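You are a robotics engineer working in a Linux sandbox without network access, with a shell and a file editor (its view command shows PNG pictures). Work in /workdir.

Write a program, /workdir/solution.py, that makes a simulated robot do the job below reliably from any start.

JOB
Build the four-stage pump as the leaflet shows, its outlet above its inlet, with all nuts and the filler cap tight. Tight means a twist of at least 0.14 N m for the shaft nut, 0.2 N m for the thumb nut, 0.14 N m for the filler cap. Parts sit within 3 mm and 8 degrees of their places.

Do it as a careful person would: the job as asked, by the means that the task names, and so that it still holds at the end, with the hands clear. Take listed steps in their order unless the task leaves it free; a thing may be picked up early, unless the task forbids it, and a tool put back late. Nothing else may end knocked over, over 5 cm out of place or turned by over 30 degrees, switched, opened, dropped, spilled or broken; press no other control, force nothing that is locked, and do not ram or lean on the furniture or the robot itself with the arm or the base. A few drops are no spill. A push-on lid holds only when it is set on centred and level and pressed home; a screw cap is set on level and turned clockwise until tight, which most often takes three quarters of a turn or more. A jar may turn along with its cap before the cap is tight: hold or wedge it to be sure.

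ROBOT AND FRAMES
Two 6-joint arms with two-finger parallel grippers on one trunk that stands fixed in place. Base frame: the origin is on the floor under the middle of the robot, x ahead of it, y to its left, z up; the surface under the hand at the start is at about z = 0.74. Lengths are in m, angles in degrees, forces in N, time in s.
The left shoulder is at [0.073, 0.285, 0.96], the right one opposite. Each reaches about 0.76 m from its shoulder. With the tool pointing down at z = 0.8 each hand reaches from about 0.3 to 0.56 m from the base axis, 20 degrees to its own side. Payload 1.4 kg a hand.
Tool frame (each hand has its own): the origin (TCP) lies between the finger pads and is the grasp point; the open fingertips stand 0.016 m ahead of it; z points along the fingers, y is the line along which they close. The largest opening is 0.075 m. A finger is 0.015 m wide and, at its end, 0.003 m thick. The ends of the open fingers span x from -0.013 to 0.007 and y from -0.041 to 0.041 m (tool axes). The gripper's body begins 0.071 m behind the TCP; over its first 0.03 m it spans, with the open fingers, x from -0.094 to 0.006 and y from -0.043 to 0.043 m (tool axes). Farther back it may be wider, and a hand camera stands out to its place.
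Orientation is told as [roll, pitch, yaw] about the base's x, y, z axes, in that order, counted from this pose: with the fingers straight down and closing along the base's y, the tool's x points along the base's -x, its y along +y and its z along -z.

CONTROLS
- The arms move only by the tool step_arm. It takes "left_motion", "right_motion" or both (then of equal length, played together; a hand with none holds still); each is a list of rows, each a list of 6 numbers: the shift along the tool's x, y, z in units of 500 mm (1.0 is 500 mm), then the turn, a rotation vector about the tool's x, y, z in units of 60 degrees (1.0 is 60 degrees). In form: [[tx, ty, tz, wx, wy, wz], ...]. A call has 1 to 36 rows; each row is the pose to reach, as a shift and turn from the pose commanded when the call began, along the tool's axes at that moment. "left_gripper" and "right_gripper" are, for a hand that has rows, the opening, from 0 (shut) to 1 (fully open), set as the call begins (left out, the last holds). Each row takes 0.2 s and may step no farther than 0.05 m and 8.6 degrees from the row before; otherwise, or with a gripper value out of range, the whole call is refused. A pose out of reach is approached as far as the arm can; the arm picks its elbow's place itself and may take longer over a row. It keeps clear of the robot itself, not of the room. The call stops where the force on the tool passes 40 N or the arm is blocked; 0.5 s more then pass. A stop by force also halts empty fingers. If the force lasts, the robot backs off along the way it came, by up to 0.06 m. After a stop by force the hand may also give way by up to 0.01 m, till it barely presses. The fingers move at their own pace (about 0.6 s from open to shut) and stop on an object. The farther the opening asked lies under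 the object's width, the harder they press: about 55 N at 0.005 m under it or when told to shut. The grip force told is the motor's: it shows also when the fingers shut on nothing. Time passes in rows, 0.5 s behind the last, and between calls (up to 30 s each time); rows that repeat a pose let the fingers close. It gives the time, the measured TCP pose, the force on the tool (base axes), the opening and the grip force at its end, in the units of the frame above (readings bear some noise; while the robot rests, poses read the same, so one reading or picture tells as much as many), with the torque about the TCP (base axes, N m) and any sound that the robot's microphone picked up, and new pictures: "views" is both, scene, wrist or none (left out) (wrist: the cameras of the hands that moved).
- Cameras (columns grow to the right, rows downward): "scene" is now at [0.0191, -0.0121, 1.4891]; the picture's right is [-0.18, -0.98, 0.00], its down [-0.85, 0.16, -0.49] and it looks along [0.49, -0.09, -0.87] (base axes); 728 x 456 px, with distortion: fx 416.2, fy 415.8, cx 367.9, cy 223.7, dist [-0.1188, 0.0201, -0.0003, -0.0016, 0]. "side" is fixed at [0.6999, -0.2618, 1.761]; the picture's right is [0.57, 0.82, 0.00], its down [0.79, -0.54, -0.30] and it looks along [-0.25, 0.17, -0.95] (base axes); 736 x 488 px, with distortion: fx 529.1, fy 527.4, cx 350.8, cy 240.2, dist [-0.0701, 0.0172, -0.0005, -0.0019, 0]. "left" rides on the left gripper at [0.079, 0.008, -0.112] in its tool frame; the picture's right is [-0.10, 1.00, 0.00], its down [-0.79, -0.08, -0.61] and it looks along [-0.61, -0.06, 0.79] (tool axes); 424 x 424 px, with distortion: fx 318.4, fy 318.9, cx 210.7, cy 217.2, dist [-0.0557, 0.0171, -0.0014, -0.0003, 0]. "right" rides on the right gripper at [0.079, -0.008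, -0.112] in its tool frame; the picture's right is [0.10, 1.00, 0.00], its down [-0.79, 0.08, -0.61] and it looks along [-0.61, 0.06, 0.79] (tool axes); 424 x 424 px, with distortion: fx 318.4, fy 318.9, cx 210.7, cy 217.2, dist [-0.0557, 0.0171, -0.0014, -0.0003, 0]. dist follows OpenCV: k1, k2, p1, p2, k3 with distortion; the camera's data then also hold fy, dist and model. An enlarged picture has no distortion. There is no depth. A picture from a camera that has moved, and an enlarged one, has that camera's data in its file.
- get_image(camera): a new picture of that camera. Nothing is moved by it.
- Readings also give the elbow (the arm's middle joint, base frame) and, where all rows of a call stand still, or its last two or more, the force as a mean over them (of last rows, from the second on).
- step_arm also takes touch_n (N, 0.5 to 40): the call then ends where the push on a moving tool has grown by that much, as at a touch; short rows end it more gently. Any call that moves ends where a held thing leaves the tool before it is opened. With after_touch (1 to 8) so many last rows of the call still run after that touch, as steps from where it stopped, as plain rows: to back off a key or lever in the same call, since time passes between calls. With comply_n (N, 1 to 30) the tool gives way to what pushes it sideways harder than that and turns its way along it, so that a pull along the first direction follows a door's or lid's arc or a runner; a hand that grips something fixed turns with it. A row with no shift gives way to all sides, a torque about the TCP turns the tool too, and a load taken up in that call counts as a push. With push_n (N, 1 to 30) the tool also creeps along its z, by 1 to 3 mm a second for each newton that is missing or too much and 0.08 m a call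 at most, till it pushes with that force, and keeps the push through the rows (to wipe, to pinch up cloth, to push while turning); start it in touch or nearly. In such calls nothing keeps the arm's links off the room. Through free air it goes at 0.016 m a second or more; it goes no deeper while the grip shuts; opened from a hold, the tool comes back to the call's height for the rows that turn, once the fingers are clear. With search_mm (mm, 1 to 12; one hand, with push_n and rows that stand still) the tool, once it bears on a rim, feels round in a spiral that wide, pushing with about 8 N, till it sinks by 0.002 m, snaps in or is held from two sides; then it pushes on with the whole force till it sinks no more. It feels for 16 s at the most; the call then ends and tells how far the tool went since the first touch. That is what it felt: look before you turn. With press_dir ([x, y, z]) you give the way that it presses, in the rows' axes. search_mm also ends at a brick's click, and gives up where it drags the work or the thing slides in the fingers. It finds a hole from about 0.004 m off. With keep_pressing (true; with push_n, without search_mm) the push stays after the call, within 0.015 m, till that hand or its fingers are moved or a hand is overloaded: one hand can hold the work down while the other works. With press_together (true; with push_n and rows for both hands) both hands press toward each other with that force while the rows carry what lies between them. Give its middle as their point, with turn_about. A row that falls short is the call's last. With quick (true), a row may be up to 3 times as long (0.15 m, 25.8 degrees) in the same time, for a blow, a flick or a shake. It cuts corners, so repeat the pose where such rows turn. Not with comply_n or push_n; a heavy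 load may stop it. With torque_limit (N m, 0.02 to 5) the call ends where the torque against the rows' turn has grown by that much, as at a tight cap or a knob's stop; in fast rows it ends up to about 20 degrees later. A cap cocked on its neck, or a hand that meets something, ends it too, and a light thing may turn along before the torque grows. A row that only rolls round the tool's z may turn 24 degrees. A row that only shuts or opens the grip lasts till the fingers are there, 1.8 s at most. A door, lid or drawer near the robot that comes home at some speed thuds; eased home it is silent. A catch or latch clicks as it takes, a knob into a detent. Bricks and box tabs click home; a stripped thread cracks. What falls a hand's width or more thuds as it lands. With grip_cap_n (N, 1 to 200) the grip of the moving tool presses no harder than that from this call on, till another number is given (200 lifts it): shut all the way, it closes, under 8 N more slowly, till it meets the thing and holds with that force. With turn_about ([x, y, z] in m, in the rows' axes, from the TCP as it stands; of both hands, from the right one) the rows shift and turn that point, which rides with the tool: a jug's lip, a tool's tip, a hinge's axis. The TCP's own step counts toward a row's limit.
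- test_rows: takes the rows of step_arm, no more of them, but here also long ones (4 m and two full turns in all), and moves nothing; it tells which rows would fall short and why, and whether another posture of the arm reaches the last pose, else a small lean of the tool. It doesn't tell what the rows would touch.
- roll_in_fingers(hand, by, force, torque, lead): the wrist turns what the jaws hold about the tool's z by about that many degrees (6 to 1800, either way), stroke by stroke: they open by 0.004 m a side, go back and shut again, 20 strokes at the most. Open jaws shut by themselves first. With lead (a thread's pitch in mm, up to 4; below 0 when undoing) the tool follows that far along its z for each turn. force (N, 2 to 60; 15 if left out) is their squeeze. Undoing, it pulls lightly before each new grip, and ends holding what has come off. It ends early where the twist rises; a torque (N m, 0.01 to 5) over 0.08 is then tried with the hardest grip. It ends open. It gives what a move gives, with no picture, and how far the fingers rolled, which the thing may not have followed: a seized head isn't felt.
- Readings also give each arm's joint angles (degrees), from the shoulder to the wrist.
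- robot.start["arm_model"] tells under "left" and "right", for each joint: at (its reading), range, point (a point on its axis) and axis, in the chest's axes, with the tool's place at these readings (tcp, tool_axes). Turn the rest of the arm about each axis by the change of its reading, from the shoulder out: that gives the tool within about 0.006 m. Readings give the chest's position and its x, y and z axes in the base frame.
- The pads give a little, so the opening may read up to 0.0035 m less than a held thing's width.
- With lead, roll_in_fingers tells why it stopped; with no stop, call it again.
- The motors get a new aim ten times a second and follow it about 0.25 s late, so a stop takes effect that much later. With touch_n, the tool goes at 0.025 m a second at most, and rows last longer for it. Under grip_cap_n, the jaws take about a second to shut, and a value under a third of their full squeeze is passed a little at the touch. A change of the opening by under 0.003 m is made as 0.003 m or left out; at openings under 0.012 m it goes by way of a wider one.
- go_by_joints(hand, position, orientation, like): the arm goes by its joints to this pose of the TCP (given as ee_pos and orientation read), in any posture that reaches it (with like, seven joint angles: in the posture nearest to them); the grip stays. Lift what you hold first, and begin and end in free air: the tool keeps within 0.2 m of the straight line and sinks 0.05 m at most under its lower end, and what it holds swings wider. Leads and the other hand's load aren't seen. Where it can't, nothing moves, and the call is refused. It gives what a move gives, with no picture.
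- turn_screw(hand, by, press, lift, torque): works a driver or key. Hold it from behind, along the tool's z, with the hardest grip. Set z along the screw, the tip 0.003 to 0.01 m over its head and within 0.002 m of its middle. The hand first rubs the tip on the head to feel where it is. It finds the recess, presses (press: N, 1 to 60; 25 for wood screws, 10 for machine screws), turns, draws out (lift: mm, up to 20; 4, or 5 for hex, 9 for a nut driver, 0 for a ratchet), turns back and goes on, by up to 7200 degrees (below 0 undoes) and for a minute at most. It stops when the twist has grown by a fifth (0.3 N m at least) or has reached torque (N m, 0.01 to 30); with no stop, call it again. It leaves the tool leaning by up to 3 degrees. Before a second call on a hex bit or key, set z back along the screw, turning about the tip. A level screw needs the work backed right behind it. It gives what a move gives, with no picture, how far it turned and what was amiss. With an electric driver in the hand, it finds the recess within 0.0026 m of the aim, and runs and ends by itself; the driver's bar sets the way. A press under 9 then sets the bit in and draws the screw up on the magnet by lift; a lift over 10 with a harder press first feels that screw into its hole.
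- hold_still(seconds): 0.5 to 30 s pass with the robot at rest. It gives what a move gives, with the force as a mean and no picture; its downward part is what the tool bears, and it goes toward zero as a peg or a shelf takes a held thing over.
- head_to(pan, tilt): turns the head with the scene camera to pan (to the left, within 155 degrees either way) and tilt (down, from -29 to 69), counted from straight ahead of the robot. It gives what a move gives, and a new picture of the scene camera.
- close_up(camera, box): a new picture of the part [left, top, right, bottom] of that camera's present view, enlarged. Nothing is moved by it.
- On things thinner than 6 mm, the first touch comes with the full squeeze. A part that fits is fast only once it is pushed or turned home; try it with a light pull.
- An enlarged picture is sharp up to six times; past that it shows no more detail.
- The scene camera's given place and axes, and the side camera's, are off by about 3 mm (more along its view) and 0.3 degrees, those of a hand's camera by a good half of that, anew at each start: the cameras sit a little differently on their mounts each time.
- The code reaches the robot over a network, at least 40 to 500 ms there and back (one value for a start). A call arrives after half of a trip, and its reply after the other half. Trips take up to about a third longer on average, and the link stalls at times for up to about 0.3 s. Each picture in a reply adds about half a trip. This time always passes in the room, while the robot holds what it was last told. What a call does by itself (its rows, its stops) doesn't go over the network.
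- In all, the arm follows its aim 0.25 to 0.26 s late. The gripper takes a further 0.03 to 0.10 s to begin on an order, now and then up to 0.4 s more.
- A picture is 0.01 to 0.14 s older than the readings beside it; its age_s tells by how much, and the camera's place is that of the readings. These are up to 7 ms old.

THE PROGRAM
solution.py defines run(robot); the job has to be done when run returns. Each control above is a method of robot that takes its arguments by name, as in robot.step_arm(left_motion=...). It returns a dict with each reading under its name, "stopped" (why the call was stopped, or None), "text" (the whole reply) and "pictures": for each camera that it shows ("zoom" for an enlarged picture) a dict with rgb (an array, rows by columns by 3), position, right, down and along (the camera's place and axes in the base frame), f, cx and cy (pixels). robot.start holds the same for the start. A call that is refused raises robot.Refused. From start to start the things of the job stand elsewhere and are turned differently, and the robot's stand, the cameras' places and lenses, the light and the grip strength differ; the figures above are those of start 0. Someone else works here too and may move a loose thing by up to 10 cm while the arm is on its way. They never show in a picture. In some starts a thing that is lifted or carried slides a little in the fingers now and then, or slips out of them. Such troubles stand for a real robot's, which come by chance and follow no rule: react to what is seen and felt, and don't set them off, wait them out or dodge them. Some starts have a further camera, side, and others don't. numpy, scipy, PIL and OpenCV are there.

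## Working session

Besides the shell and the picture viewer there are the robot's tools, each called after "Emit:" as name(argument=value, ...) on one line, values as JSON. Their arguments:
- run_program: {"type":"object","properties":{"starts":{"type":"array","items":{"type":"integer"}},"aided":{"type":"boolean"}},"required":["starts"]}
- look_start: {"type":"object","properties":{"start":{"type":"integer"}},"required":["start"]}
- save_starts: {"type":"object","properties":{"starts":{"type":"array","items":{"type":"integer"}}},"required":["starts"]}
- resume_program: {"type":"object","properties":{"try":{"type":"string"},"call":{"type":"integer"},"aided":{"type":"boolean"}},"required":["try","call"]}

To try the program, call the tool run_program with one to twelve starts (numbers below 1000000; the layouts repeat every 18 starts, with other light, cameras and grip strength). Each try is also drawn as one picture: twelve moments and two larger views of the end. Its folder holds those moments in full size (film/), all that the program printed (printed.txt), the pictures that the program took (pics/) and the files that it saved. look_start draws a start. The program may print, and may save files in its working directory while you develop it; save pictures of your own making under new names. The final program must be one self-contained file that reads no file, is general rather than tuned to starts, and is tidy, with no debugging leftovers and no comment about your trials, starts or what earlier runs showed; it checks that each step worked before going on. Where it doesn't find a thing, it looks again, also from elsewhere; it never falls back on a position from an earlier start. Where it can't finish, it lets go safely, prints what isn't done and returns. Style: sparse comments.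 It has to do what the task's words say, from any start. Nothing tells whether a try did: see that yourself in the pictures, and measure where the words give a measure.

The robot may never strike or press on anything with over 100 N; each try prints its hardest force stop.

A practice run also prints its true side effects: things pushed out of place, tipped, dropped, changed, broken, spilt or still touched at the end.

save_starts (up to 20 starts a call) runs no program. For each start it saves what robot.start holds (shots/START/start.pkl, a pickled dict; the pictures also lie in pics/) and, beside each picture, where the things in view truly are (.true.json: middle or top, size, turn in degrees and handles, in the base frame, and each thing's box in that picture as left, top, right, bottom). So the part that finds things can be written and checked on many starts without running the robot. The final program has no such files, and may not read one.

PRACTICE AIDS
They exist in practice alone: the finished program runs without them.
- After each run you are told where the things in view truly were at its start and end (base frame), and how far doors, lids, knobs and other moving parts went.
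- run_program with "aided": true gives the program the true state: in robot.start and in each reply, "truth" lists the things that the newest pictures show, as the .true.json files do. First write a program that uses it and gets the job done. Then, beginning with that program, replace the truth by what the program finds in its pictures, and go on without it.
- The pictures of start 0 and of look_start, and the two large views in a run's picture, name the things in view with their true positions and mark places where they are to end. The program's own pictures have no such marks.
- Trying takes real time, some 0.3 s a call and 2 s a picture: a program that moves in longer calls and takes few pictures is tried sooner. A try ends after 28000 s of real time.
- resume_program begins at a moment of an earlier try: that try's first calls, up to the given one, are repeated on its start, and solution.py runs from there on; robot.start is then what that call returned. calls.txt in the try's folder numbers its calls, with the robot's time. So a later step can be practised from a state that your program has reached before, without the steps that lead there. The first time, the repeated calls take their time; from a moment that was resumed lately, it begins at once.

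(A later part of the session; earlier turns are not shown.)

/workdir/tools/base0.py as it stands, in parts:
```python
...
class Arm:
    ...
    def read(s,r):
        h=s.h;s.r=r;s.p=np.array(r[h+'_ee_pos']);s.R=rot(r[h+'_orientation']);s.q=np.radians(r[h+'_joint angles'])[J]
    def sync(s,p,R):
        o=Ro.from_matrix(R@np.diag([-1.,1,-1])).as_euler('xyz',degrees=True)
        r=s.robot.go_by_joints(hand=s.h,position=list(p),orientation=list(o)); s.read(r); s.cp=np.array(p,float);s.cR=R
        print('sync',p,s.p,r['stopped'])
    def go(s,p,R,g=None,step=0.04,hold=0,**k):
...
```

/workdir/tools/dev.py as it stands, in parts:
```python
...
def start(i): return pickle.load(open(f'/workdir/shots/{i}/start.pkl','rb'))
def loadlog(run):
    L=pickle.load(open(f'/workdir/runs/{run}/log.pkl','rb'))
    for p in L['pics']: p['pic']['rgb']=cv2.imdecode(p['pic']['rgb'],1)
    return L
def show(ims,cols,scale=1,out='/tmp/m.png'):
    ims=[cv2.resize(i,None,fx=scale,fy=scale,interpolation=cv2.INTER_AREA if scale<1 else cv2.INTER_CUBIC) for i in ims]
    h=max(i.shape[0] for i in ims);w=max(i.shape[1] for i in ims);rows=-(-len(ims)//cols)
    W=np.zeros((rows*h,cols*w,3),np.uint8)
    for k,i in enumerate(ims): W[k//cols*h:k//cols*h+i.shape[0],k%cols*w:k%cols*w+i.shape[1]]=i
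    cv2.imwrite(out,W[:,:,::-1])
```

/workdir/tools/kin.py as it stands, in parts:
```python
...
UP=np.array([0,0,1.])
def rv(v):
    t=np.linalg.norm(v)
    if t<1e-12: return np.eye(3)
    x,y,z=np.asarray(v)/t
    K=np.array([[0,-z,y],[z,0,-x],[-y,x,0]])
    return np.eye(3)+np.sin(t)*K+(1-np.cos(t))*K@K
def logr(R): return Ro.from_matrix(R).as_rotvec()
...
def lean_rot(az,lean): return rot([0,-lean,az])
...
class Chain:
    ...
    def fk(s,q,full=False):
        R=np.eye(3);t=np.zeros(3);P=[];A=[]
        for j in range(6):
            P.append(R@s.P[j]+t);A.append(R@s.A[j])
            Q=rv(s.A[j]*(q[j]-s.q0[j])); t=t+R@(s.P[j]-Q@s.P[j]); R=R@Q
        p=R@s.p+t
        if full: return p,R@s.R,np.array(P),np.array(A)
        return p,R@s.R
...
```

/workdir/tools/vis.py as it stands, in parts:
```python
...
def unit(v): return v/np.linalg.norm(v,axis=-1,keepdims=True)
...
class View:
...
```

```bash
cd /workdir; cat > tools/errfit.py <<'E'
import sys; sys.path.insert(0,'/workdir/tools')
from dev import *; from kin import *; from vis import *
from scipy.optimize import least_squares
def load(run,h):
    L=loadlog(run); F=pickle.load(open(f'/workdir/runs/{run}_fit.pkl','rb'))
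    ch=Chain(L['start'],h); O=[o for o in F['out'] if L['pics'][o['k']]['tag']==h]; P=[L['pics'][o['k']] for o in O]; V=[View(p['pic']) for p in P]
    tc=np.array([p['R'].T@(v.p-p['p']) for p,v in zip(P,V)]).mean(0); Rc=Ro.from_matrix([p['R'].T@v.R for p,v in zip(P,V)]).mean().as_matrix()
    ik=lambda p,R,q: ch.ik(p-R@Rc.T@tc,R@Rc.T,q)
    qm=np.array([ik(v.p,v.R,p['q']) for p,v in zip(P,V)]); qc=np.array([ch.ik(p['cp'],p['cR'],p['q']) for p in P])
    return ch,tc,Rc,qm,qc,O,F['t0']
def grav(ch,q):
    p,R,P,A=ch.fk(q,True)
    M=[(1,(P[1]+P[2])/2,1.2),(2,(P[2]+P[3])/2,1.0),(3,(P[3]+P[4])/2,.45),(4,P[5],.4),(5,P[5]+R[:,2]*.05,.7)]
    return np.array([sum(A[j]@np.cross(c-P[j],-UP*9.81*m) for k,c,m in M if k>=j) for j in range(6)])
def solve(data,terms,verbose=True):
    ch,tc,Rc,qm,qc,O,t0=data
    G=np.array([grav(ch,q) for q in qm]); dq=np.vstack([np.zeros(6),np.diff(qm,axis=0)])
    bl=np.zeros_like(qm); s=np.zeros(6)
    for i in range(len(qm)): s=np.clip(s+dq[i]/np.radians(.3),-1,1); bl[i]=s
    feats=dict(off=(np.ones_like(qm),.05),grav=(G,.01),gain=(qm-qm.mean(0),.02),back=(bl,.01),sg=(np.tanh(G/.1),.01),s1=(np.sin(qm),.02),c1=(np.cos(qm),.02),s2=(np.sin(2*qm),.02),c2=(np.cos(2*qm),.02),fr=(qc-qm,1.))
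    sig=[];sl={}
    for t in terms:
        s=dict(base_t=[.005]*3,base_r=[.03]*3,tool_t=[.003]*3,tool_r=[.05]*3,scale=[.01],tilt=[.02]*18,len=[.003]*18).get(t) or [feats[t][1]]*6
        sl[t]=slice(len(sig),len(sig)+len(s)); sig+=s
    sig=np.array(sig); import copy
    def res(z,raw=False):
        z=z*sig; g=lambda t,n=3:z[sl[t]] if t in sl else np.zeros(n)
        q=qm+sum(feats[t][0]*z[sl[t]] for t in terms if t in feats); r=[]
        c=copy.copy(ch); c.A=unit(ch.A+g('tilt',18).reshape(6,3)); c.P=ch.P+g('len',18).reshape(6,3)
        for qi,o in zip(q,O):
            p,R=c.fk(qi); R=R@rv(g('tool_r')); p=p+R@(tc+g('tool_t')); R=R@Rc
            Q=rv(g('base_r')); p=ch.P[1]+Q@(p-ch.P[1])+g('base_t'); R=Q@R
            cp=t0+(o['cp']-t0)*(1+g('scale',1))
            e=np.r_[(R.T@(t0-p)-o['cR'].T@(t0-cp))*1e3,np.degrees(logr(R.T@o['cR']))]
            r.append(e if raw else e/[.4,.4,.6,.15,.15,.1])
        return np.array(r) if raw else np.r_[np.ravel(r),z/sig]
    o=least_squares(res,np.zeros(len(sig)),loss='soft_l1',f_scale=2,max_nfev=8)
    print(' '.join(terms).ljust(50),'%.0f'%o.cost,res(o.x,True).std(0).round(2))
    if verbose:
        for t in terms:
            if t not in('tilt','len'): print('     ',t,((o.x*sig)[sl[t]]*(1e3 if t[-2:]=='_t' or t=='scale' else 57.3)).round(2))
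    return res(o.x,True)
if __name__=='__main__':
  for run,h in (('006_start6','left'),('006_start17','right')):
    d=load(run,h); b=['off','base_t','tool_t']; print(run,h)
    for ex in ([],['base_r'],['tool_r'],['grav'],['tool_r','grav'],['tool_r','grav','base_r'],['tool_r','grav','base_r','back'],['tool_r','grav','base_r','gain'],['tool_r','grav','base_r','s1','c1'],['tool_r','grav','base_r','tilt'],['tool_r','grav','base_r','sg']):
        solve(d,b+ex,False)
E
python3 tools/errfit.py
```

```text
006_start6 left
off base_t tool_t                                  1433 [1.45 3.73 1.98 0.15 0.18 0.17]
off base_t tool_t base_r                           1326 [1.49 3.97 2.19 0.16 0.18 0.16]
off base_t tool_t tool_r                           2338 [2.03 4.33 3.58 0.27 0.21 0.43]
off base_t tool_t grav                             1412 [1.71 2.01 2.62 0.29 0.21 0.34]
off base_t tool_t tool_r grav                      1429 [1.36 1.61 2.24 0.41 0.22 0.56]
off base_t tool_t tool_r grav base_r               1826 [1.91 2.53 3.19 0.3  0.21 0.42]
off base_t tool_t tool_r grav base_r back          1259 [1.55 2.44 2.84 0.27 0.2  0.3 ]
off base_t tool_t tool_r grav base_r gain          1653 [2.33 1.76 3.47 0.32 0.25 0.37]
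off base_t tool_t tool_r grav base_r s1 c1         1082 [1.42 1.19 1.68 0.35 0.21 0.43]
off base_t tool_t tool_r grav base_r tilt          1417 [2.22 1.4  2.53 0.39 0.24 0.47]
off base_t tool_t tool_r grav base_r sg            1172 [1.18 1.46 1.72 0.33 0.21 0.52]
006_start17 right
off base_t tool_t                                  501 [1.46 1.29 0.97 0.2  0.17 0.08]
off base_t tool_t base_r                           716 [1.54 1.91 1.29 0.21 0.18 0.11]
off base_t tool_t tool_r                           621 [1.5  1.65 1.14 0.23 0.16 0.14]
off base_t tool_t grav                             1724 [1.99 3.6  2.07 0.2  0.2  0.3 ]
off base_t tool_t tool_r grav                      1734 [2.01 3.52 2.16 0.21 0.21 0.36]
off base_t tool_t tool_r grav base_r               1016 [1.77 1.72 2.05 0.22 0.17 0.26]
off base_t tool_t tool_r grav base_r back          1591 [1.9  2.77 2.18 0.21 0.19 0.41]
off base_t tool_t tool_r grav base_r gain          1515 [2.06 2.12 2.37 0.22 0.19 0.38]
off base_t tool_t tool_r grav base_r s1 c1         1503 [2.04 2.12 2.33 0.22 0.19 0.38]
off base_t tool_t tool_r grav base_r tilt          883 [1.73 1.58 2.18 0.22 0.15 0.19]
off base_t tool_t tool_r grav base_r sg            993 [1.82 1.72 2.04 0.22 0.2  0.26]
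```

```bash
cd /workdir; python3 - <<'E'
s=open('tools/errfit.py').read()
s=s.replace("""    o=least_squares(res,np.zeros(len(sig)),loss='soft_l1',f_scale=2,max_nfev=8)
""","""    z=np.zeros(len(sig))
    for it in range(4):
        r=res(z); Jm=np.array([(res(z+1e-4*e)-r)/1e-4 for e in np.eye(len(z))]).T
        dz=np.zeros(len(z))
        for k in range(1 if it==0 else 4):
            w=1/np.sqrt(1+((r+Jm@dz)/2)**2) if it else np.ones(len(r)); dz=-np.linalg.solve((Jm*w[:,None]).T@Jm,Jm.T@(w*r))
        z=z+dz
    class o: x=z; cost=(4*(np.sqrt(1+(res(z)/2)**2)-1)).sum()
""")
open('tools/errfit.py','w').write(s)
E
python3 tools/errfit.py
```

```text
006_start6 left
off base_t tool_t                                  386 [0.93 1.16 0.99 0.17 0.17 0.16]
off base_t tool_t base_r                           375 [0.94 1.1  1.01 0.16 0.18 0.16]
off base_t tool_t tool_r                           379 [0.94 1.11 1.02 0.17 0.18 0.17]
off base_t tool_t grav                             325 [0.93 0.98 0.92 0.13 0.19 0.18]
off base_t tool_t tool_r grav                      320 [0.95 0.96 0.92 0.14 0.17 0.18]
off base_t tool_t tool_r grav base_r               314 [0.93 0.95 0.94 0.13 0.18 0.18]
off base_t tool_t tool_r grav base_r back          247 [0.66 0.83 0.81 0.14 0.15 0.18]
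off base_t tool_t tool_r grav base_r gain          252 [0.91 0.7  0.75 0.12 0.17 0.17]
off base_t tool_t tool_r grav base_r s1 c1         227 [0.87 0.51 0.7  0.11 0.17 0.15]
off base_t tool_t tool_r grav base_r tilt          302 [0.9  0.88 0.93 0.13 0.18 0.18]
off base_t tool_t tool_r grav base_r sg            313 [0.92 0.93 0.94 0.13 0.18 0.18]
006_start17 right
off base_t tool_t                                  324 [1.1  0.69 0.88 0.2  0.17 0.07]
off base_t tool_t base_r                           301 [1.07 0.61 0.89 0.22 0.15 0.06]
off base_t tool_t tool_r                           306 [1.05 0.61 0.95 0.2  0.16 0.07]
off base_t tool_t grav                             290 [1.11 0.58 0.8  0.16 0.14 0.07]
off base_t tool_t tool_r grav                      259 [1.04 0.52 0.84 0.16 0.12 0.06]
off base_t tool_t tool_r grav base_r               250 [1.04 0.48 0.83 0.17 0.11 0.06]
off base_t tool_t tool_r grav base_r back          156 [0.61 0.44 0.67 0.17 0.09 0.05]
off base_t tool_t tool_r grav base_r gain          221 [1.03 0.4  0.64 0.15 0.12 0.06]
off base_t tool_t tool_r grav base_r s1 c1         213 [1.01 0.37 0.64 0.14 0.11 0.06]
off base_t tool_t tool_r grav base_r tilt          228 [0.99 0.48 0.79 0.14 0.1  0.05]
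off base_t tool_t tool_r grav base_r sg            246 [1.03 0.48 0.8  0.16 0.11 0.06]
```

```bash
cd /workdir; cat > /tmp/a.py <<'E'
import sys; sys.path.insert(0,'/workdir/tools')
from errfit import *
for run in ('006_start6','006_start17'):
  for h in ('left','right'):
    d=load(run,h); b=['off','base_t','tool_t','grav','back','scale']; print(run,h)
    solve(d,b,True)
    for ex in (['s1','c1'],['s2','c2'],['s1','c1','s2','c2'],['gain'],['fr'],['tilt','len','tool_r'],['s1','c1','fr','sg','tool_r','base_r']):
        solve(d,b+ex,False)
E
python3 /tmp/a.py | sed 's/off base_t tool_t grav back scale/B/'
```

```text
006_start6 left
B                  238 [0.72 0.81 0.68 0.15 0.18 0.15]
      off [-0.42 -0.11  0.24  4.95  1.01 -3.78]
      base_t [ 23.17  -2.82 -12.65]
      tool_t [-0.18 -0.61 -1.04]
      grav [ 0.    0.02 -0.03  0.21 -0.09  0.  ]
      back [-0.14 -0.01  0.02  0.01 -0.08 -0.05]
      scale [-13.16]
B s1 c1            187 [0.58 0.48 0.67 0.13 0.15 0.16]
B s2 c2            187 [0.55 0.47 0.66 0.14 0.14 0.15]
B s1 c1 s2 c2      162 [0.52 0.33 0.65 0.13 0.14 0.14]
B gain             210 [0.68 0.65 0.67 0.14 0.15 0.16]
B fr               220 [0.7  0.66 0.68 0.15 0.17 0.15]
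B tilt len tool_r  188 [0.65 0.75 0.69 0.13 0.13 0.16]
B s1 c1 fr sg tool_r base_r 147 [0.47 0.39 0.6  0.11 0.14 0.14]
006_start6 right
B                  259 [0.65 0.63 0.91 0.14 0.21 0.1 ]
      off [ 0.17 -0.15  0.09 -1.47  1.95  0.31]
      base_t [ 0.31  4.46 -9.03]
      tool_t [ 2.29 -2.43 -5.04]
      grav [ 0.    0.04  0.04  0.34 -0.49 -0.  ]
      back [-0.12 -0.05 -0.04 -0.03 -0.02 -0.06]
      scale [-3.02]
B s1 c1            207 [0.59 0.55 0.73 0.17 0.19 0.08]
B s2 c2            208 [0.59 0.55 0.73 0.17 0.2  0.08]
B s1 c1 s2 c2      199 [0.54 0.54 0.71 0.17 0.19 0.07]
B gain             222 [0.63 0.57 0.72 0.16 0.21 0.08]
B fr               245 [0.65 0.6  0.88 0.14 0.21 0.1 ]
B tilt len tool_r  87 [0.44 0.27 0.53 0.1  0.1  0.04]
B s1 c1 fr sg tool_r base_r 85 [0.43 0.21 0.54 0.11 0.11 0.05]
006_start17 left
B                  248 [0.65 0.6  0.83 0.21 0.15 0.11]
      off [-0.37 -0.31  0.25 -2.95 -0.58 -1.09]
      base_t [-3.46  4.55 -3.8 ]
      tool_t [ 1.16  1.37 -0.26]
      grav [ 0.    0.04 -0.02  0.55  0.83  0.  ]
      back [-0.09 -0.    0.01 -0.01 -0.01 -0.03]
      scale [-9.07]
B s1 c1            205 [0.58 0.58 0.8  0.21 0.14 0.07]
B s2 c2            202 [0.54 0.6  0.78 0.21 0.14 0.07]
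B s1 c1 s2 c2      195 [0.54 0.56 0.79 0.21 0.13 0.07]
B gain             228 [0.64 0.63 0.82 0.2  0.14 0.1 ]
B fr               243 [0.64 0.6  0.82 0.22 0.15 0.11]
B tilt len tool_r  113 [0.49 0.29 0.75 0.12 0.1  0.05]
B s1 c1 fr sg tool_r base_r 107 [0.48 0.29 0.73 0.11 0.11 0.05]
006_start17 right
B                  175 [0.62 0.47 0.5  0.16 0.14 0.07]
      off [-0.11 -0.46 -0.79  2.75  0.69 -0.92]
      base_t [ 14.2    5.88 -18.17]
      tool_t [-4.47 -0.4  -3.1 ]
      grav [ 0.    0.05 -0.02  0.32  0.22  0.  ]
      back [-0.15 -0.01  0.02 -0.   -0.09 -0.1 ]
      scale [-7.53]
B s1 c1            136 [0.55 0.36 0.5  0.14 0.11 0.06]
B s2 c2            134 [0.55 0.35 0.47 0.15 0.11 0.06]
B s1 c1 s2 c2      130 [0.53 0.33 0.5  0.15 0.11 0.06]
B gain             154 [0.58 0.44 0.48 0.14 0.12 0.07]
B fr               166 [0.59 0.46 0.49 0.16 0.13 0.07]
B tilt len tool_r  114 [0.56 0.34 0.43 0.15 0.08 0.05]
B s1 c1 fr sg tool_r base_r 103 [0.49 0.28 0.45 0.14 0.09 0.05]
```

```bash
cd /workdir; cat > /tmp/main.py <<'E'
def run(robot):
    np.set_printoptions(precision=1,suppress=True,linewidth=200)
    a=Arm(robot,'left'); R=lean_rot(-25,35); p=np.array([0.48,0.2,1.0])
    a.sync([0.35,0.3,1.0],R)
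    def e(): return np.r_[(a.p-a.cp)*1e3,np.degrees(logr(a.R@a.cR.T))]
    for tgt,st in ((p,.04),(p+[0,0,-.1],.04),(p+[0,0,-.05],.01),(p+[0,0.05,-.1],.02)):
        a.go(tgt,R,step=st); o=[e()[:3]]
        for k in (.5,.5,1,3): a.read(robot.hold_still(seconds=k)); o.append(e()[:3])
        print('settle',*o)
    for ax in range(3):
        o=[]
        for s in [1]*5+[-1]*7:
            a.go(a.cp+np.eye(3)[ax]*s*.001,R); o.append(e()[:3])
        print('ax',ax,*o)
    rng=np.random.default_rng(0)
    for t in range(6):
        tgt=a.p+rng.normal(0,.004,3); o=[]
        for k in range(6):
            a.go(a.cp+(tgt-a.p),R); o.append((a.p-tgt)*1e3)
        print('servo',*o)
    o=[]
    for k in range(8):
        a.go(a.cp+[0,0,-.008],R,step=.003); o.append(np.r_[e()[:3],a.r['left_ft_force']])
    print('down',*o)
    r=a.go(a.cp+[0,0,.03],R,g=0.3); print(r['text'])
    for t in range(6):
        tgt=a.cp+rng.normal(0,.004,3); d=a.cR.T@(tgt-a.cp)/.5
        rows=[list(d+np.array([0,1,1])*s*.002/.5)+[0,0,0] for s in (1.5,-1.2,.9,-.6,.3,0)]
        a.read(robot.step_arm(left_motion=rows)); a.cp=tgt; print('dither',e())
E
cat tools/kin.py tools/base0.py /tmp/main.py > solution.py
```

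```text
(no output)
```

Emit:
run_program(starts=[6])

```text
start 6: the program ran to its end; ended at 120 s after 108 calls; force stops 0; side effects: none; picture: runs/007_start6/film.png
truly, at the start (base frame, m): shaft seal middle [0.435, -0.132, 0.749], turned -94.0 degrees; impeller middle [0.609, -0.064, 0.746], turned -83.0 degrees; shaft sleeve middle [0.431, -0.185, 0.75], turned -94.0 degrees; diffuser middle [0.51, 0.296, 0.754], turned -83.0 degrees; impeller middle [0.543, -0.275, 0.746], turned -43.0 degrees; shaft sleeve middle [0.427, -0.238, 0.75], turned -94.0 degrees; diffuser middle [0.361, 0.143, 0.754], turned 180.0 degrees; impeller middle [0.613, 0.022, 0.746], turned 146.0 degrees; shaft sleeve middle [0.423, -0.291, 0.75], turned -94.0 degrees; diffuser middle [0.46, 0.211, 0.754], turned -164.0 degrees; impeller middle [0.565, 0.18, 0.746], turned -17.0 degrees; diffuser middle [0.639, 0.326, 0.754], turned -36.0 degrees; outlet head middle [0.364, 0.354, 0.76], turned -153.0 degrees; rod collar middle [0.381, -0.128, 0.748], turned -94.0 degrees; rod collar middle [0.377, -0.181, 0.748], turned -94.0 degrees; shaft nut middle [0.419, -0.344, 0.751], turned -94.0 degrees
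truly, at the end (base frame, m): shaft seal middle [0.435, -0.132, 0.749], turned -94.0 degrees; impeller middle [0.609, -0.064, 0.746], turned -83.0 degrees; shaft sleeve middle [0.431, -0.185, 0.75], turned -94.0 degrees; diffuser middle [0.51, 0.296, 0.754], turned -83.0 degrees; impeller middle [0.543, -0.275, 0.746], turned -43.0 degrees; shaft sleeve middle [0.427, -0.238, 0.75], turned -94.0 degrees; diffuser middle [0.361, 0.143, 0.754], turned 180.0 degrees; impeller middle [0.613, 0.022, 0.746], turned 146.0 degrees; shaft sleeve middle [0.423, -0.291, 0.75], turned -94.0 degrees; diffuser middle [0.46, 0.211, 0.754], turned -164.0 degrees; impeller middle [0.565, 0.18, 0.746], turned -17.0 degrees; diffuser middle [0.639, 0.326, 0.754], turned -36.0 degrees; outlet head middle [0.364, 0.354, 0.76], turned -153.0 degrees; rod collar middle [0.381, -0.128, 0.748], turned -94.0 degrees; rod collar middle [0.377, -0.181, 0.748], turned -94.0 degrees; shaft nut middle [0.419, -0.344, 0.751], turned -94.0 degrees
  2.8]
ax 0 [-1.3 -0.4  2.7] [-2.2 -0.2  0.4] [-2.1 -0.4  0.4] [-1.6 -0.2  0.5] [-2.4  0.5 -0.5] [-1.4  0.4 -0.3] [-0.4  0.3 -0.3] [ 0.5  0.2 -0.2] [ 0.4  0.  -1.2] [ 0.1  0.3 -2.1] [-0.9  0.5 -2.3] [-0.2  0.9 -1.8]
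ax 1 [-0.6  0.  -2.7] [-0.8 -0.5 -2.5] [-0.7 -1.  -2.5] [-0.3 -0.6 -2.3] [-0.2 -0.8 -2.5] [-0.4 -0.2 -2.3] [-0.4  0.7 -2.2] [-0.6  0.  -2.4] [-0.6  0.8 -2.4] [-0.6  1.2 -2.4] [-0.8  1.1 -2.4] [-0.7  0.5 -2.2]
ax 2 [-0.7  0.6 -3.4] [-1.   0.5 -3.4] [-0.9  0.9 -4.1] [-0.9  0.2 -3.9] [-1.1  0.6 -4.4] [-1.2  0.1 -3.5] [-1.1  0.4 -2.5] [-0.8  0.6 -1.5] [-0.5  0.1 -0.5] [-0.7  0.3  0. ] [-0.3  0.2  1.1] [-0.2  0.   0.6]
servo [-0.4  0.9 -2.1] [-0.1 -0.5  0. ] [-0.1 -0.6 -0.1] [-0.  -0.6  0. ] [0.2 0.1 0. ] [0.1 1.3 0.5]
servo [-0.7 -0.4 -0.6] [-0.7 -0.3 -0.8] [0.5 0.  0.7] [ 0.5 -0.5  0.5] [0.5 0.2 0.9] [0.5 0.1 0.7]
servo [-2.3 -2.  -0.7] [1.1 0.6 0.6] [1.1 0.5 0.8] [0.8 0.3 0.1] [-0.  -0.7 -0.2] [-0.4  1.  -1.3]
servo [-1.   0.9 -3.1] [-0.8 -0.  -2. ] [0.1 0.6 0.1] [-0.1 -0.9  0.4] [ 0.1 -0.5  0.4] [ 0.2 -0.2  0.4]
servo [0.6 0.8 2. ] [0.7 0.9 0.6] [-0.6 -0.9 -0.2] [-0.5  0.5 -0.4] [-0.4 -0.9 -0.4] [-0.5  0.1 -0.3]
servo [2.  1.  0.8] [0.1 0.9 0.6] [ 0.1 -0.2  0.1] [ 0.  -0.6 -0.1] [ 0.  -0.6 -0.1] [ 0.  -0.6 -0.1]
down [-0.4  0.1  1.6  0.1  0.9  1. ] [0.6 0.4 1.9 0.8 0.4 2.2] [0.5 0.5 3.1 0.5 0.5 3.3] [ 0.6 -0.3  3.3 -0.9 -0.5  2.5] [-0.1  0.6  2.9 -0.2  0.7  0.7] [ 0.9 -0.1  3.3  1.4 -0.3  1.7] [1.1 0.2 2.5 0.8 0.1 1.7] [ 0.8  0.7  2.  -0.6  0.7  0.7]
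clock: 108.7
left_ee_pos: [0.4641, 0.246, 0.8571]
left_orientation: [-0.4, -34.6, -24.8]
left_ft_force: [-0.1, -0.3, -1.3]
left_ft_torque: [0.02, 0.01, 0.0]
left_width: 0.0227
left_gripper_force: 0.0
left_joint angles: [4.6, 17.0, 0.0, 118.1, 12.0, 78.3, -16.9]
left_elbow: [0.157, 0.2919, 1.212]
right_ee_pos: [0.3046, -0.2509, 0.9805]
right_orientation: [0.3, 0.0, -0.1]
right_ft_force: [-0.5, 0.4, 0.2]
right_ft_torque: [0.01, 0.03, -0.02]
right_width: 0.075
right_gripper_force: 0.0
right_joint angles: [9.4, 4.4, 0.0, 99.9, 75.6, 89.7, 9.6]
right_elbow: [0.0999, -0.2928, 1.2229]
left joints allow a turn about the tool's z of: [100.0, -140.0]
chest position: [-0.0002, 0.0, 0.9602]
chest axes: [[1.0, 0.0, 0.0], [0.0, 1.0, 0.0], [0.0, 0.0, 1.0]]
head pan, tilt: [2.8, 59.4]
dither [-1.1  0.3 -1.2 -0.   0.1  0. ]
dither [-1.2  0.6 -2.  -0.1  0.2 -0. ]
dither [-0.8  0.8 -0.6 -0.1  0.   0. ]
dither [-0.7  1.1 -1.8 -0.2  0.2  0. ]
dither [-0.8  0.3 -1.2 -0.2  0.2 -0.1]
dither [-0.2  0.9 -1.6 -0.1  0.1  0.1]
```

```bash
cd /workdir; head -12 runs/007_start6/printed.txt
```

```text
sync [0.35, 0.3, 1.0] [0.3 0.3 1. ] None
settle [ 0.  -0.2  1.5] [ 0.1 -0.3  1.5] [ 0.1 -0.3  1.4] [ 0.1 -0.3  1.4] [ 0.1 -0.4  1.4]
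settle [2.8 1.5 4. ] [2.6 0.9 4.1] [2.6 0.9 4.1] [2.6 0.9 4. ] [2.5 0.9 3.8]
settle [-1.7  1.4 -4.9] [-1.6  0.7 -4.8] [-1.6  0.6 -4.7] [-1.5  0.6 -4.6] [-1.4  0.6 -4.4]
settle [ 0.1 -0.6  3.5] [ 0.  -0.6  3.4] [-0.2 -0.5  2.9] [-0.2 -0.5  2.9] [-0.3 -0.4  2.8]
ax 0 [-1.3 -0.4  2.7] [-2.2 -0.2  0.4] [-2.1 -0.4  0.4] [-1.6 -0.2  0.5] [-2.4  0.5 -0.5] [-1.4  0.4 -0.3] [-0.4  0.3 -0.3] [ 0.5  0.2 -0.2] [ 0.4  0.  -1.2] [ 0.1  0.3 -2.1] [-0.9  0.5 -2.3] [-0.2  0.9 -1.8]
ax 1 [-0.6  0.  -2.7] [-0.8 -0.5 -2.5] [-0.7 -1.  -2.5] [-0.3 -0.6 -2.3] [-0.2 -0.8 -2.5] [-0.4 -0.2 -2.3] [-0.4  0.7 -2.2] [-0.6  0.  -2.4] [-0.6  0.8 -2.4] [-0.6  1.2 -2.4] [-0.8  1.1 -2.4] [-0.7  0.5 -2.2]
ax 2 [-0.7  0.6 -3.4] [-1.   0.5 -3.4] [-0.9  0.9 -4.1] [-0.9  0.2 -3.9] [-1.1  0.6 -4.4] [-1.2  0.1 -3.5] [-1.1  0.4 -2.5] [-0.8  0.6 -1.5] [-0.5  0.1 -0.5] [-0.7  0.3  0. ] [-0.3  0.2  1.1] [-0.2  0.   0.6]
servo [-0.4  0.9 -2.1] [-0.1 -0.5  0. ] [-0.1 -0.6 -0.1] [-0.  -0.6  0. ] [0.2 0.1 0. ] [0.1 1.3 0.5]
servo [-0.7 -0.4 -0.6] [-0.7 -0.3 -0.8] [0.5 0.  0.7] [ 0.5 -0.5  0.5] [0.5 0.2 0.9] [0.5 0.1 0.7]
servo [-2.3 -2.  -0.7] [1.1 0.6 0.6] [1.1 0.5 0.8] [0.8 0.3 0.1] [-0.  -0.7 -0.2] [-0.4  1.  -1.3]
servo [-1.   0.9 -3.1] [-0.8 -0.  -2. ] [0.1 0.6 0.1] [-0.1 -0.9  0.4] [ 0.1 -0.5  0.4] [ 0.2 -0.2  0.4]
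```

```bash
cd /workdir; cat > /tmp/a.py <<'E'
import sys; sys.path.insert(0,'/workdir/tools')
from dev import *; from kin import *; from vis import *
D=pickle.load(open('/workdir/tools/D.pkl','rb')); s=.05/.0506
print({k:round(float(v*s),5) for k,v in D.items()})
for h in ('left','right'):
    T=[];acc=[]
    for i in range(18):
        st=start(i); ch=Chain(st,h); v=View(st['pictures'][h]); T.append(np.r_[ch.R.T@(v.p-ch.p)*1e3,np.degrees(logr(ch.R.T@v.R))]); acc.append(v.rgb)
    print(h,np.mean(T,0),np.std(T,0), v.f, v.c)
    print({tuple(start(i)['pictures'][h][k] for k in ('f','cx','cy')) for i in range(18)})
    cv2.imwrite(f'/tmp/{h}.png',np.median(acc,0).astype(np.uint8)[:,:,::-1])
show([(255*(cv2.imread(f'/tmp/{h}.png')[140:380,:,::-1]/255)**.6).astype(np.uint8) for h in ('left','right')],2,2)
E
python3 /tmp/a.py
```

```text
{'fx': 0.06619, 'fz': -0.00086, 'gx': 0.04922, 'gy': 0.06137, 'gz0': 0.00274, 'gz1': 0.00892, 'sx': 0.05793, 'sy': 0.07003, 'sr': 0.00441, 'sz': 0.00093, 'hr': 0.03262, 'hz': 0.04411, 'ro': 0.02406, 'ri': 0.02043, 'rz': 0.04875, 'rz0': 0.04511, 'px': 0.0491, 'pz': 0.02467, 'pr': 0.01115, 'ry': 0.05, 'rr': 0.00363, 'rt': 0.18794, 'rtr': 0.00352, 'st': 0.14537, 'str': 0.00301, 'sthr': 0.00368, 'rthr': 0.0035, 'fy': 0.0781}
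left [  79.0701    7.5488 -111.852   -28.4568  -31.3835   91.7494] [0.9752 1.0963 0.1864 0.0612 0.0547 0.0503] [318.4 318.9] [210.7 217.2]
{(318.4, 210.7, 217.2)}
right [  78.8729   -7.6198 -112.7236  -30.5791  -27.7386   81.0868] [0.4351 0.3928 0.1746 0.0654 0.0506 0.0499] [318.4 318.9] [210.7 217.2]
{(318.4, 210.7, 217.2)}
```

View /tmp/m.png

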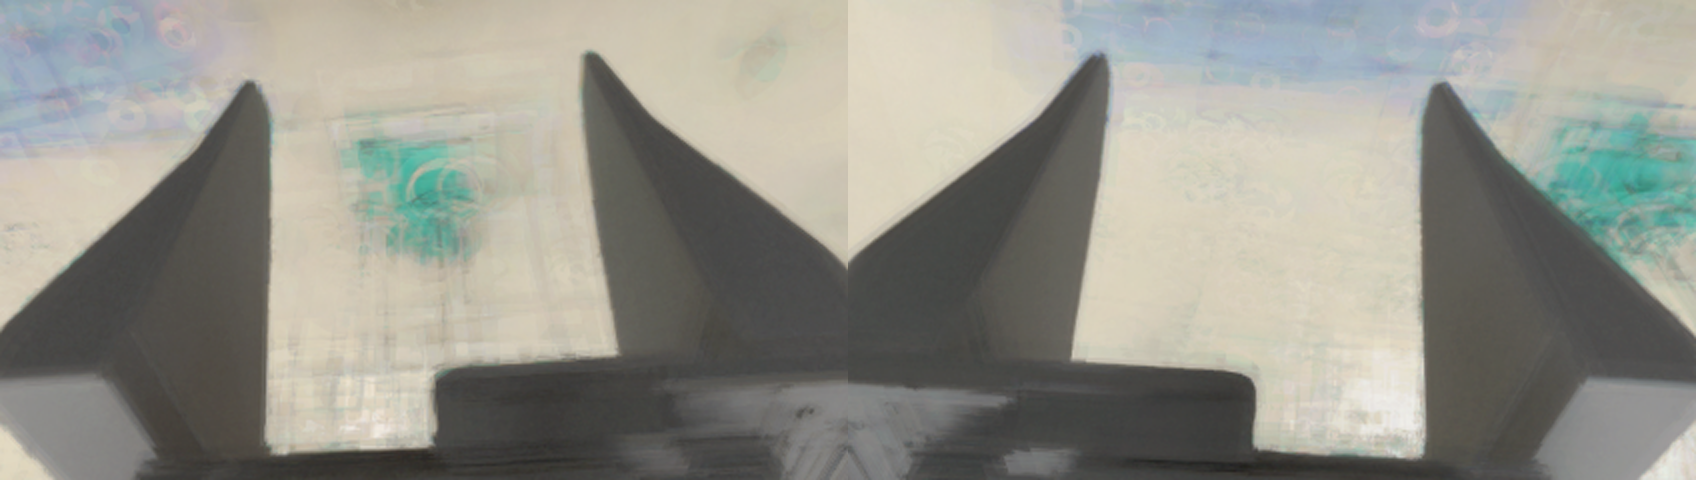

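```bash
cd /workdir; ls; ls tools runs; cat tools/kin.py; cat tools/base0.py
```

```text
pics
runs
shots
solution.py
start0
tools
runs:
002_start6
003_start6
004_start0
004_start10
004_start11
004_start12
004_start14
004_start15
004_start17
004_start4
004_start5
004_start7
004_start8
004_start9
005_start1
005_start17
005_start6
006_start17
006_start17_fit.pkl
006_start6
006_start6_fit.pkl
007_start6

tools:
D.pkl
base0.py
bundle.py
calfit.py
dev.py
dims.py
errfit.py
kin.py
main_calib.py
mont.py
vis.py
import numpy as np
from scipy.spatial.transform import Rotation as Ro
UP=np.array([0,0,1.])
def rv(v):
    t=np.linalg.norm(v)
    if t<1e-12: return np.eye(3)
    x,y,z=np.asarray(v)/t
    K=np.array([[0,-z,y],[z,0,-x],[-y,x,0]])
    return np.eye(3)+np.sin(t)*K+(1-np.cos(t))*K@K
def logr(R): return Ro.from_matrix(R).as_rotvec()
def rot(o): return Ro.from_euler('xyz',o,degrees=True).as_matrix()@np.diag([-1.,1,-1])
def lean_rot(az,lean): return rot([0,-lean,az])
J=[0,1,3,4,5,6]
class Chain:
    def __init__(s,start,h):
        m=start['arm_model'][h]
        s.q0=np.radians(m['at'])[J]; s.lim=np.radians(m['range'])[J]
        C=np.array(start['chest axes']).T; c=np.array(start['chest position'])
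        s.P=np.array(m['point'])[J]@C.T+c; A=np.array(m['axis'])[J]@C.T; s.A=A/np.linalg.norm(A,axis=1)[:,None]
        s.p=C@m['tcp']+c; u,_,v=np.linalg.svd(C@np.array(m['tool_axes']).T); s.R=u@v
    def fk(s,q,full=False):
        R=np.eye(3);t=np.zeros(3);P=[];A=[]
        for j in range(6):
            P.append(R@s.P[j]+t);A.append(R@s.A[j])
            Q=rv(s.A[j]*(q[j]-s.q0[j])); t=t+R@(s.P[j]-Q@s.P[j]); R=R@Q
        p=R@s.p+t
        if full: return p,R@s.R,np.array(P),np.array(A)
        return p,R@s.R
    def jac(s,q):
        p,R,P,A=s.fk(q,True)
        return p,R,np.r_[np.cross(A,p-P).T,A.T]
    def ik(s,p,R,q):
        q=np.array(q,float)
        for it in range(60):
            p1,R1,Jm=s.jac(q); e=np.r_[p-p1,0.2*logr(R@R1.T)]
            if np.linalg.norm(e)<1e-6: return q
            Jm[3:]*=0.2
            d=np.linalg.solve(Jm.T@Jm+1e-6*np.eye(6),Jm.T@e); q+=d*min(1,0.4/np.abs(d).max())
        return None
    def margin(s,q): return -1 if q is None else min((q-s.lim[:,0]).min(),(s.lim[:,1]-q).min())
import cv2, pickle, time
class Cam:
    def __init__(s,p):
        s.p=np.array(p['position'],float); u,_,v=np.linalg.svd(np.c_[p['right'],p['down'],p['along']]); s.R=u@v
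        s.K=np.array([[p['f'],0,p['cx']],[0,p.get('fy',p['f']),p['cy']],[0,0,1]]); s.dist=np.array(p.get('dist',np.zeros(5)),float); s.rgb=p['rgb']
    def px(s,X):
        Y=(np.reshape(X,(-1,3))-s.p)@s.R
        return cv2.projectPoints(Y,np.zeros(3),np.zeros(3),s.K,s.dist)[0][:,0]
    def onz(s,uv,z):
        n=cv2.undistortPoints(np.reshape(uv,(-1,1,2)).astype(float),s.K,s.dist)[:,0]
        d=np.c_[n,np.ones(len(n))]@s.R.T
        return s.p+d*((z-s.p[2])/d[:,2])[:,None]
LOG=[]
class Arm:
    def __init__(s,robot,h):
        s.robot=robot;s.h=h;s.ch=Chain(robot.start,h);s.read(robot.start);s.cp=s.p.copy();s.cR=s.R.copy()
    def read(s,r):
        h=s.h;s.r=r;s.p=np.array(r[h+'_ee_pos']);s.R=rot(r[h+'_orientation']);s.q=np.radians(r[h+'_joint angles'])[J]
    def sync(s,p,R):
        o=Ro.from_matrix(R@np.diag([-1.,1,-1])).as_euler('xyz',degrees=True)
        r=s.robot.go_by_joints(hand=s.h,position=list(p),orientation=list(o)); s.read(r); s.cp=np.array(p,float);s.cR=R
        print('sync',p,s.p,r['stopped'])
    def go(s,p,R,g=None,step=0.04,hold=0,**k):
        p=np.array(p,float);d=s.cR.T@(p-s.cp);w=np.degrees(logr(s.cR.T@R))
        n=int(max(np.linalg.norm(d)/step,np.linalg.norm(w)/7))+1
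        rows=[list(d*(i+1)/n/0.5)+list(w*(i+1)/n/60) for i in range(n)]
        rows+=rows[-1:]*hold
        a={s.h+'_motion':rows}
        if g is not None: a[s.h+'_gripper']=g
        r=s.robot.step_arm(**a,**k); s.cp=p;s.cR=R;s.read(r)
        LOG.append(dict(h=s.h,cp=p,cR=R,r={k:v for k,v in r.items() if k not in('pictures','truth')}))
        if r['stopped'] or 'reach' in r['text']: print('!!',r['stopped'],r['text'][-400:])
        return r
def find_pump(robot):
    c=Cam(robot.head_to(pan=0,tilt=56)['pictures']['scene'])
    hsv=cv2.cvtColor(c.rgb,cv2.COLOR_RGB2HSV)
    m=((hsv[...,0]>65)&(hsv[...,0]<95)&(hsv[...,1]>90)&(hsv[...,2]>30)).astype(np.uint8)
    m=cv2.morphologyEx(m,cv2.MORPH_CLOSE,np.ones((5,5)))
    n,l,st,ce=cv2.connectedComponentsWithStats(m)
    k=1+np.argmax(st[1:,4]); b=c.onz(ce[k],0.762)[0]
    return c,b
def zoom(robot,cam,name,X,half):
    u=cam.px(X)[0]; H,W=cam.rgb.shape[:2]; hy=half*H/W
    u=np.clip(u,[half,hy],[W-half,H-hy])
    r=robot.close_up(camera=name,box=[float(v) for v in (u[0]-half,u[1]-hy,u[0]+half,u[1]+hy)])
    return r['pictures']['zoom']
```

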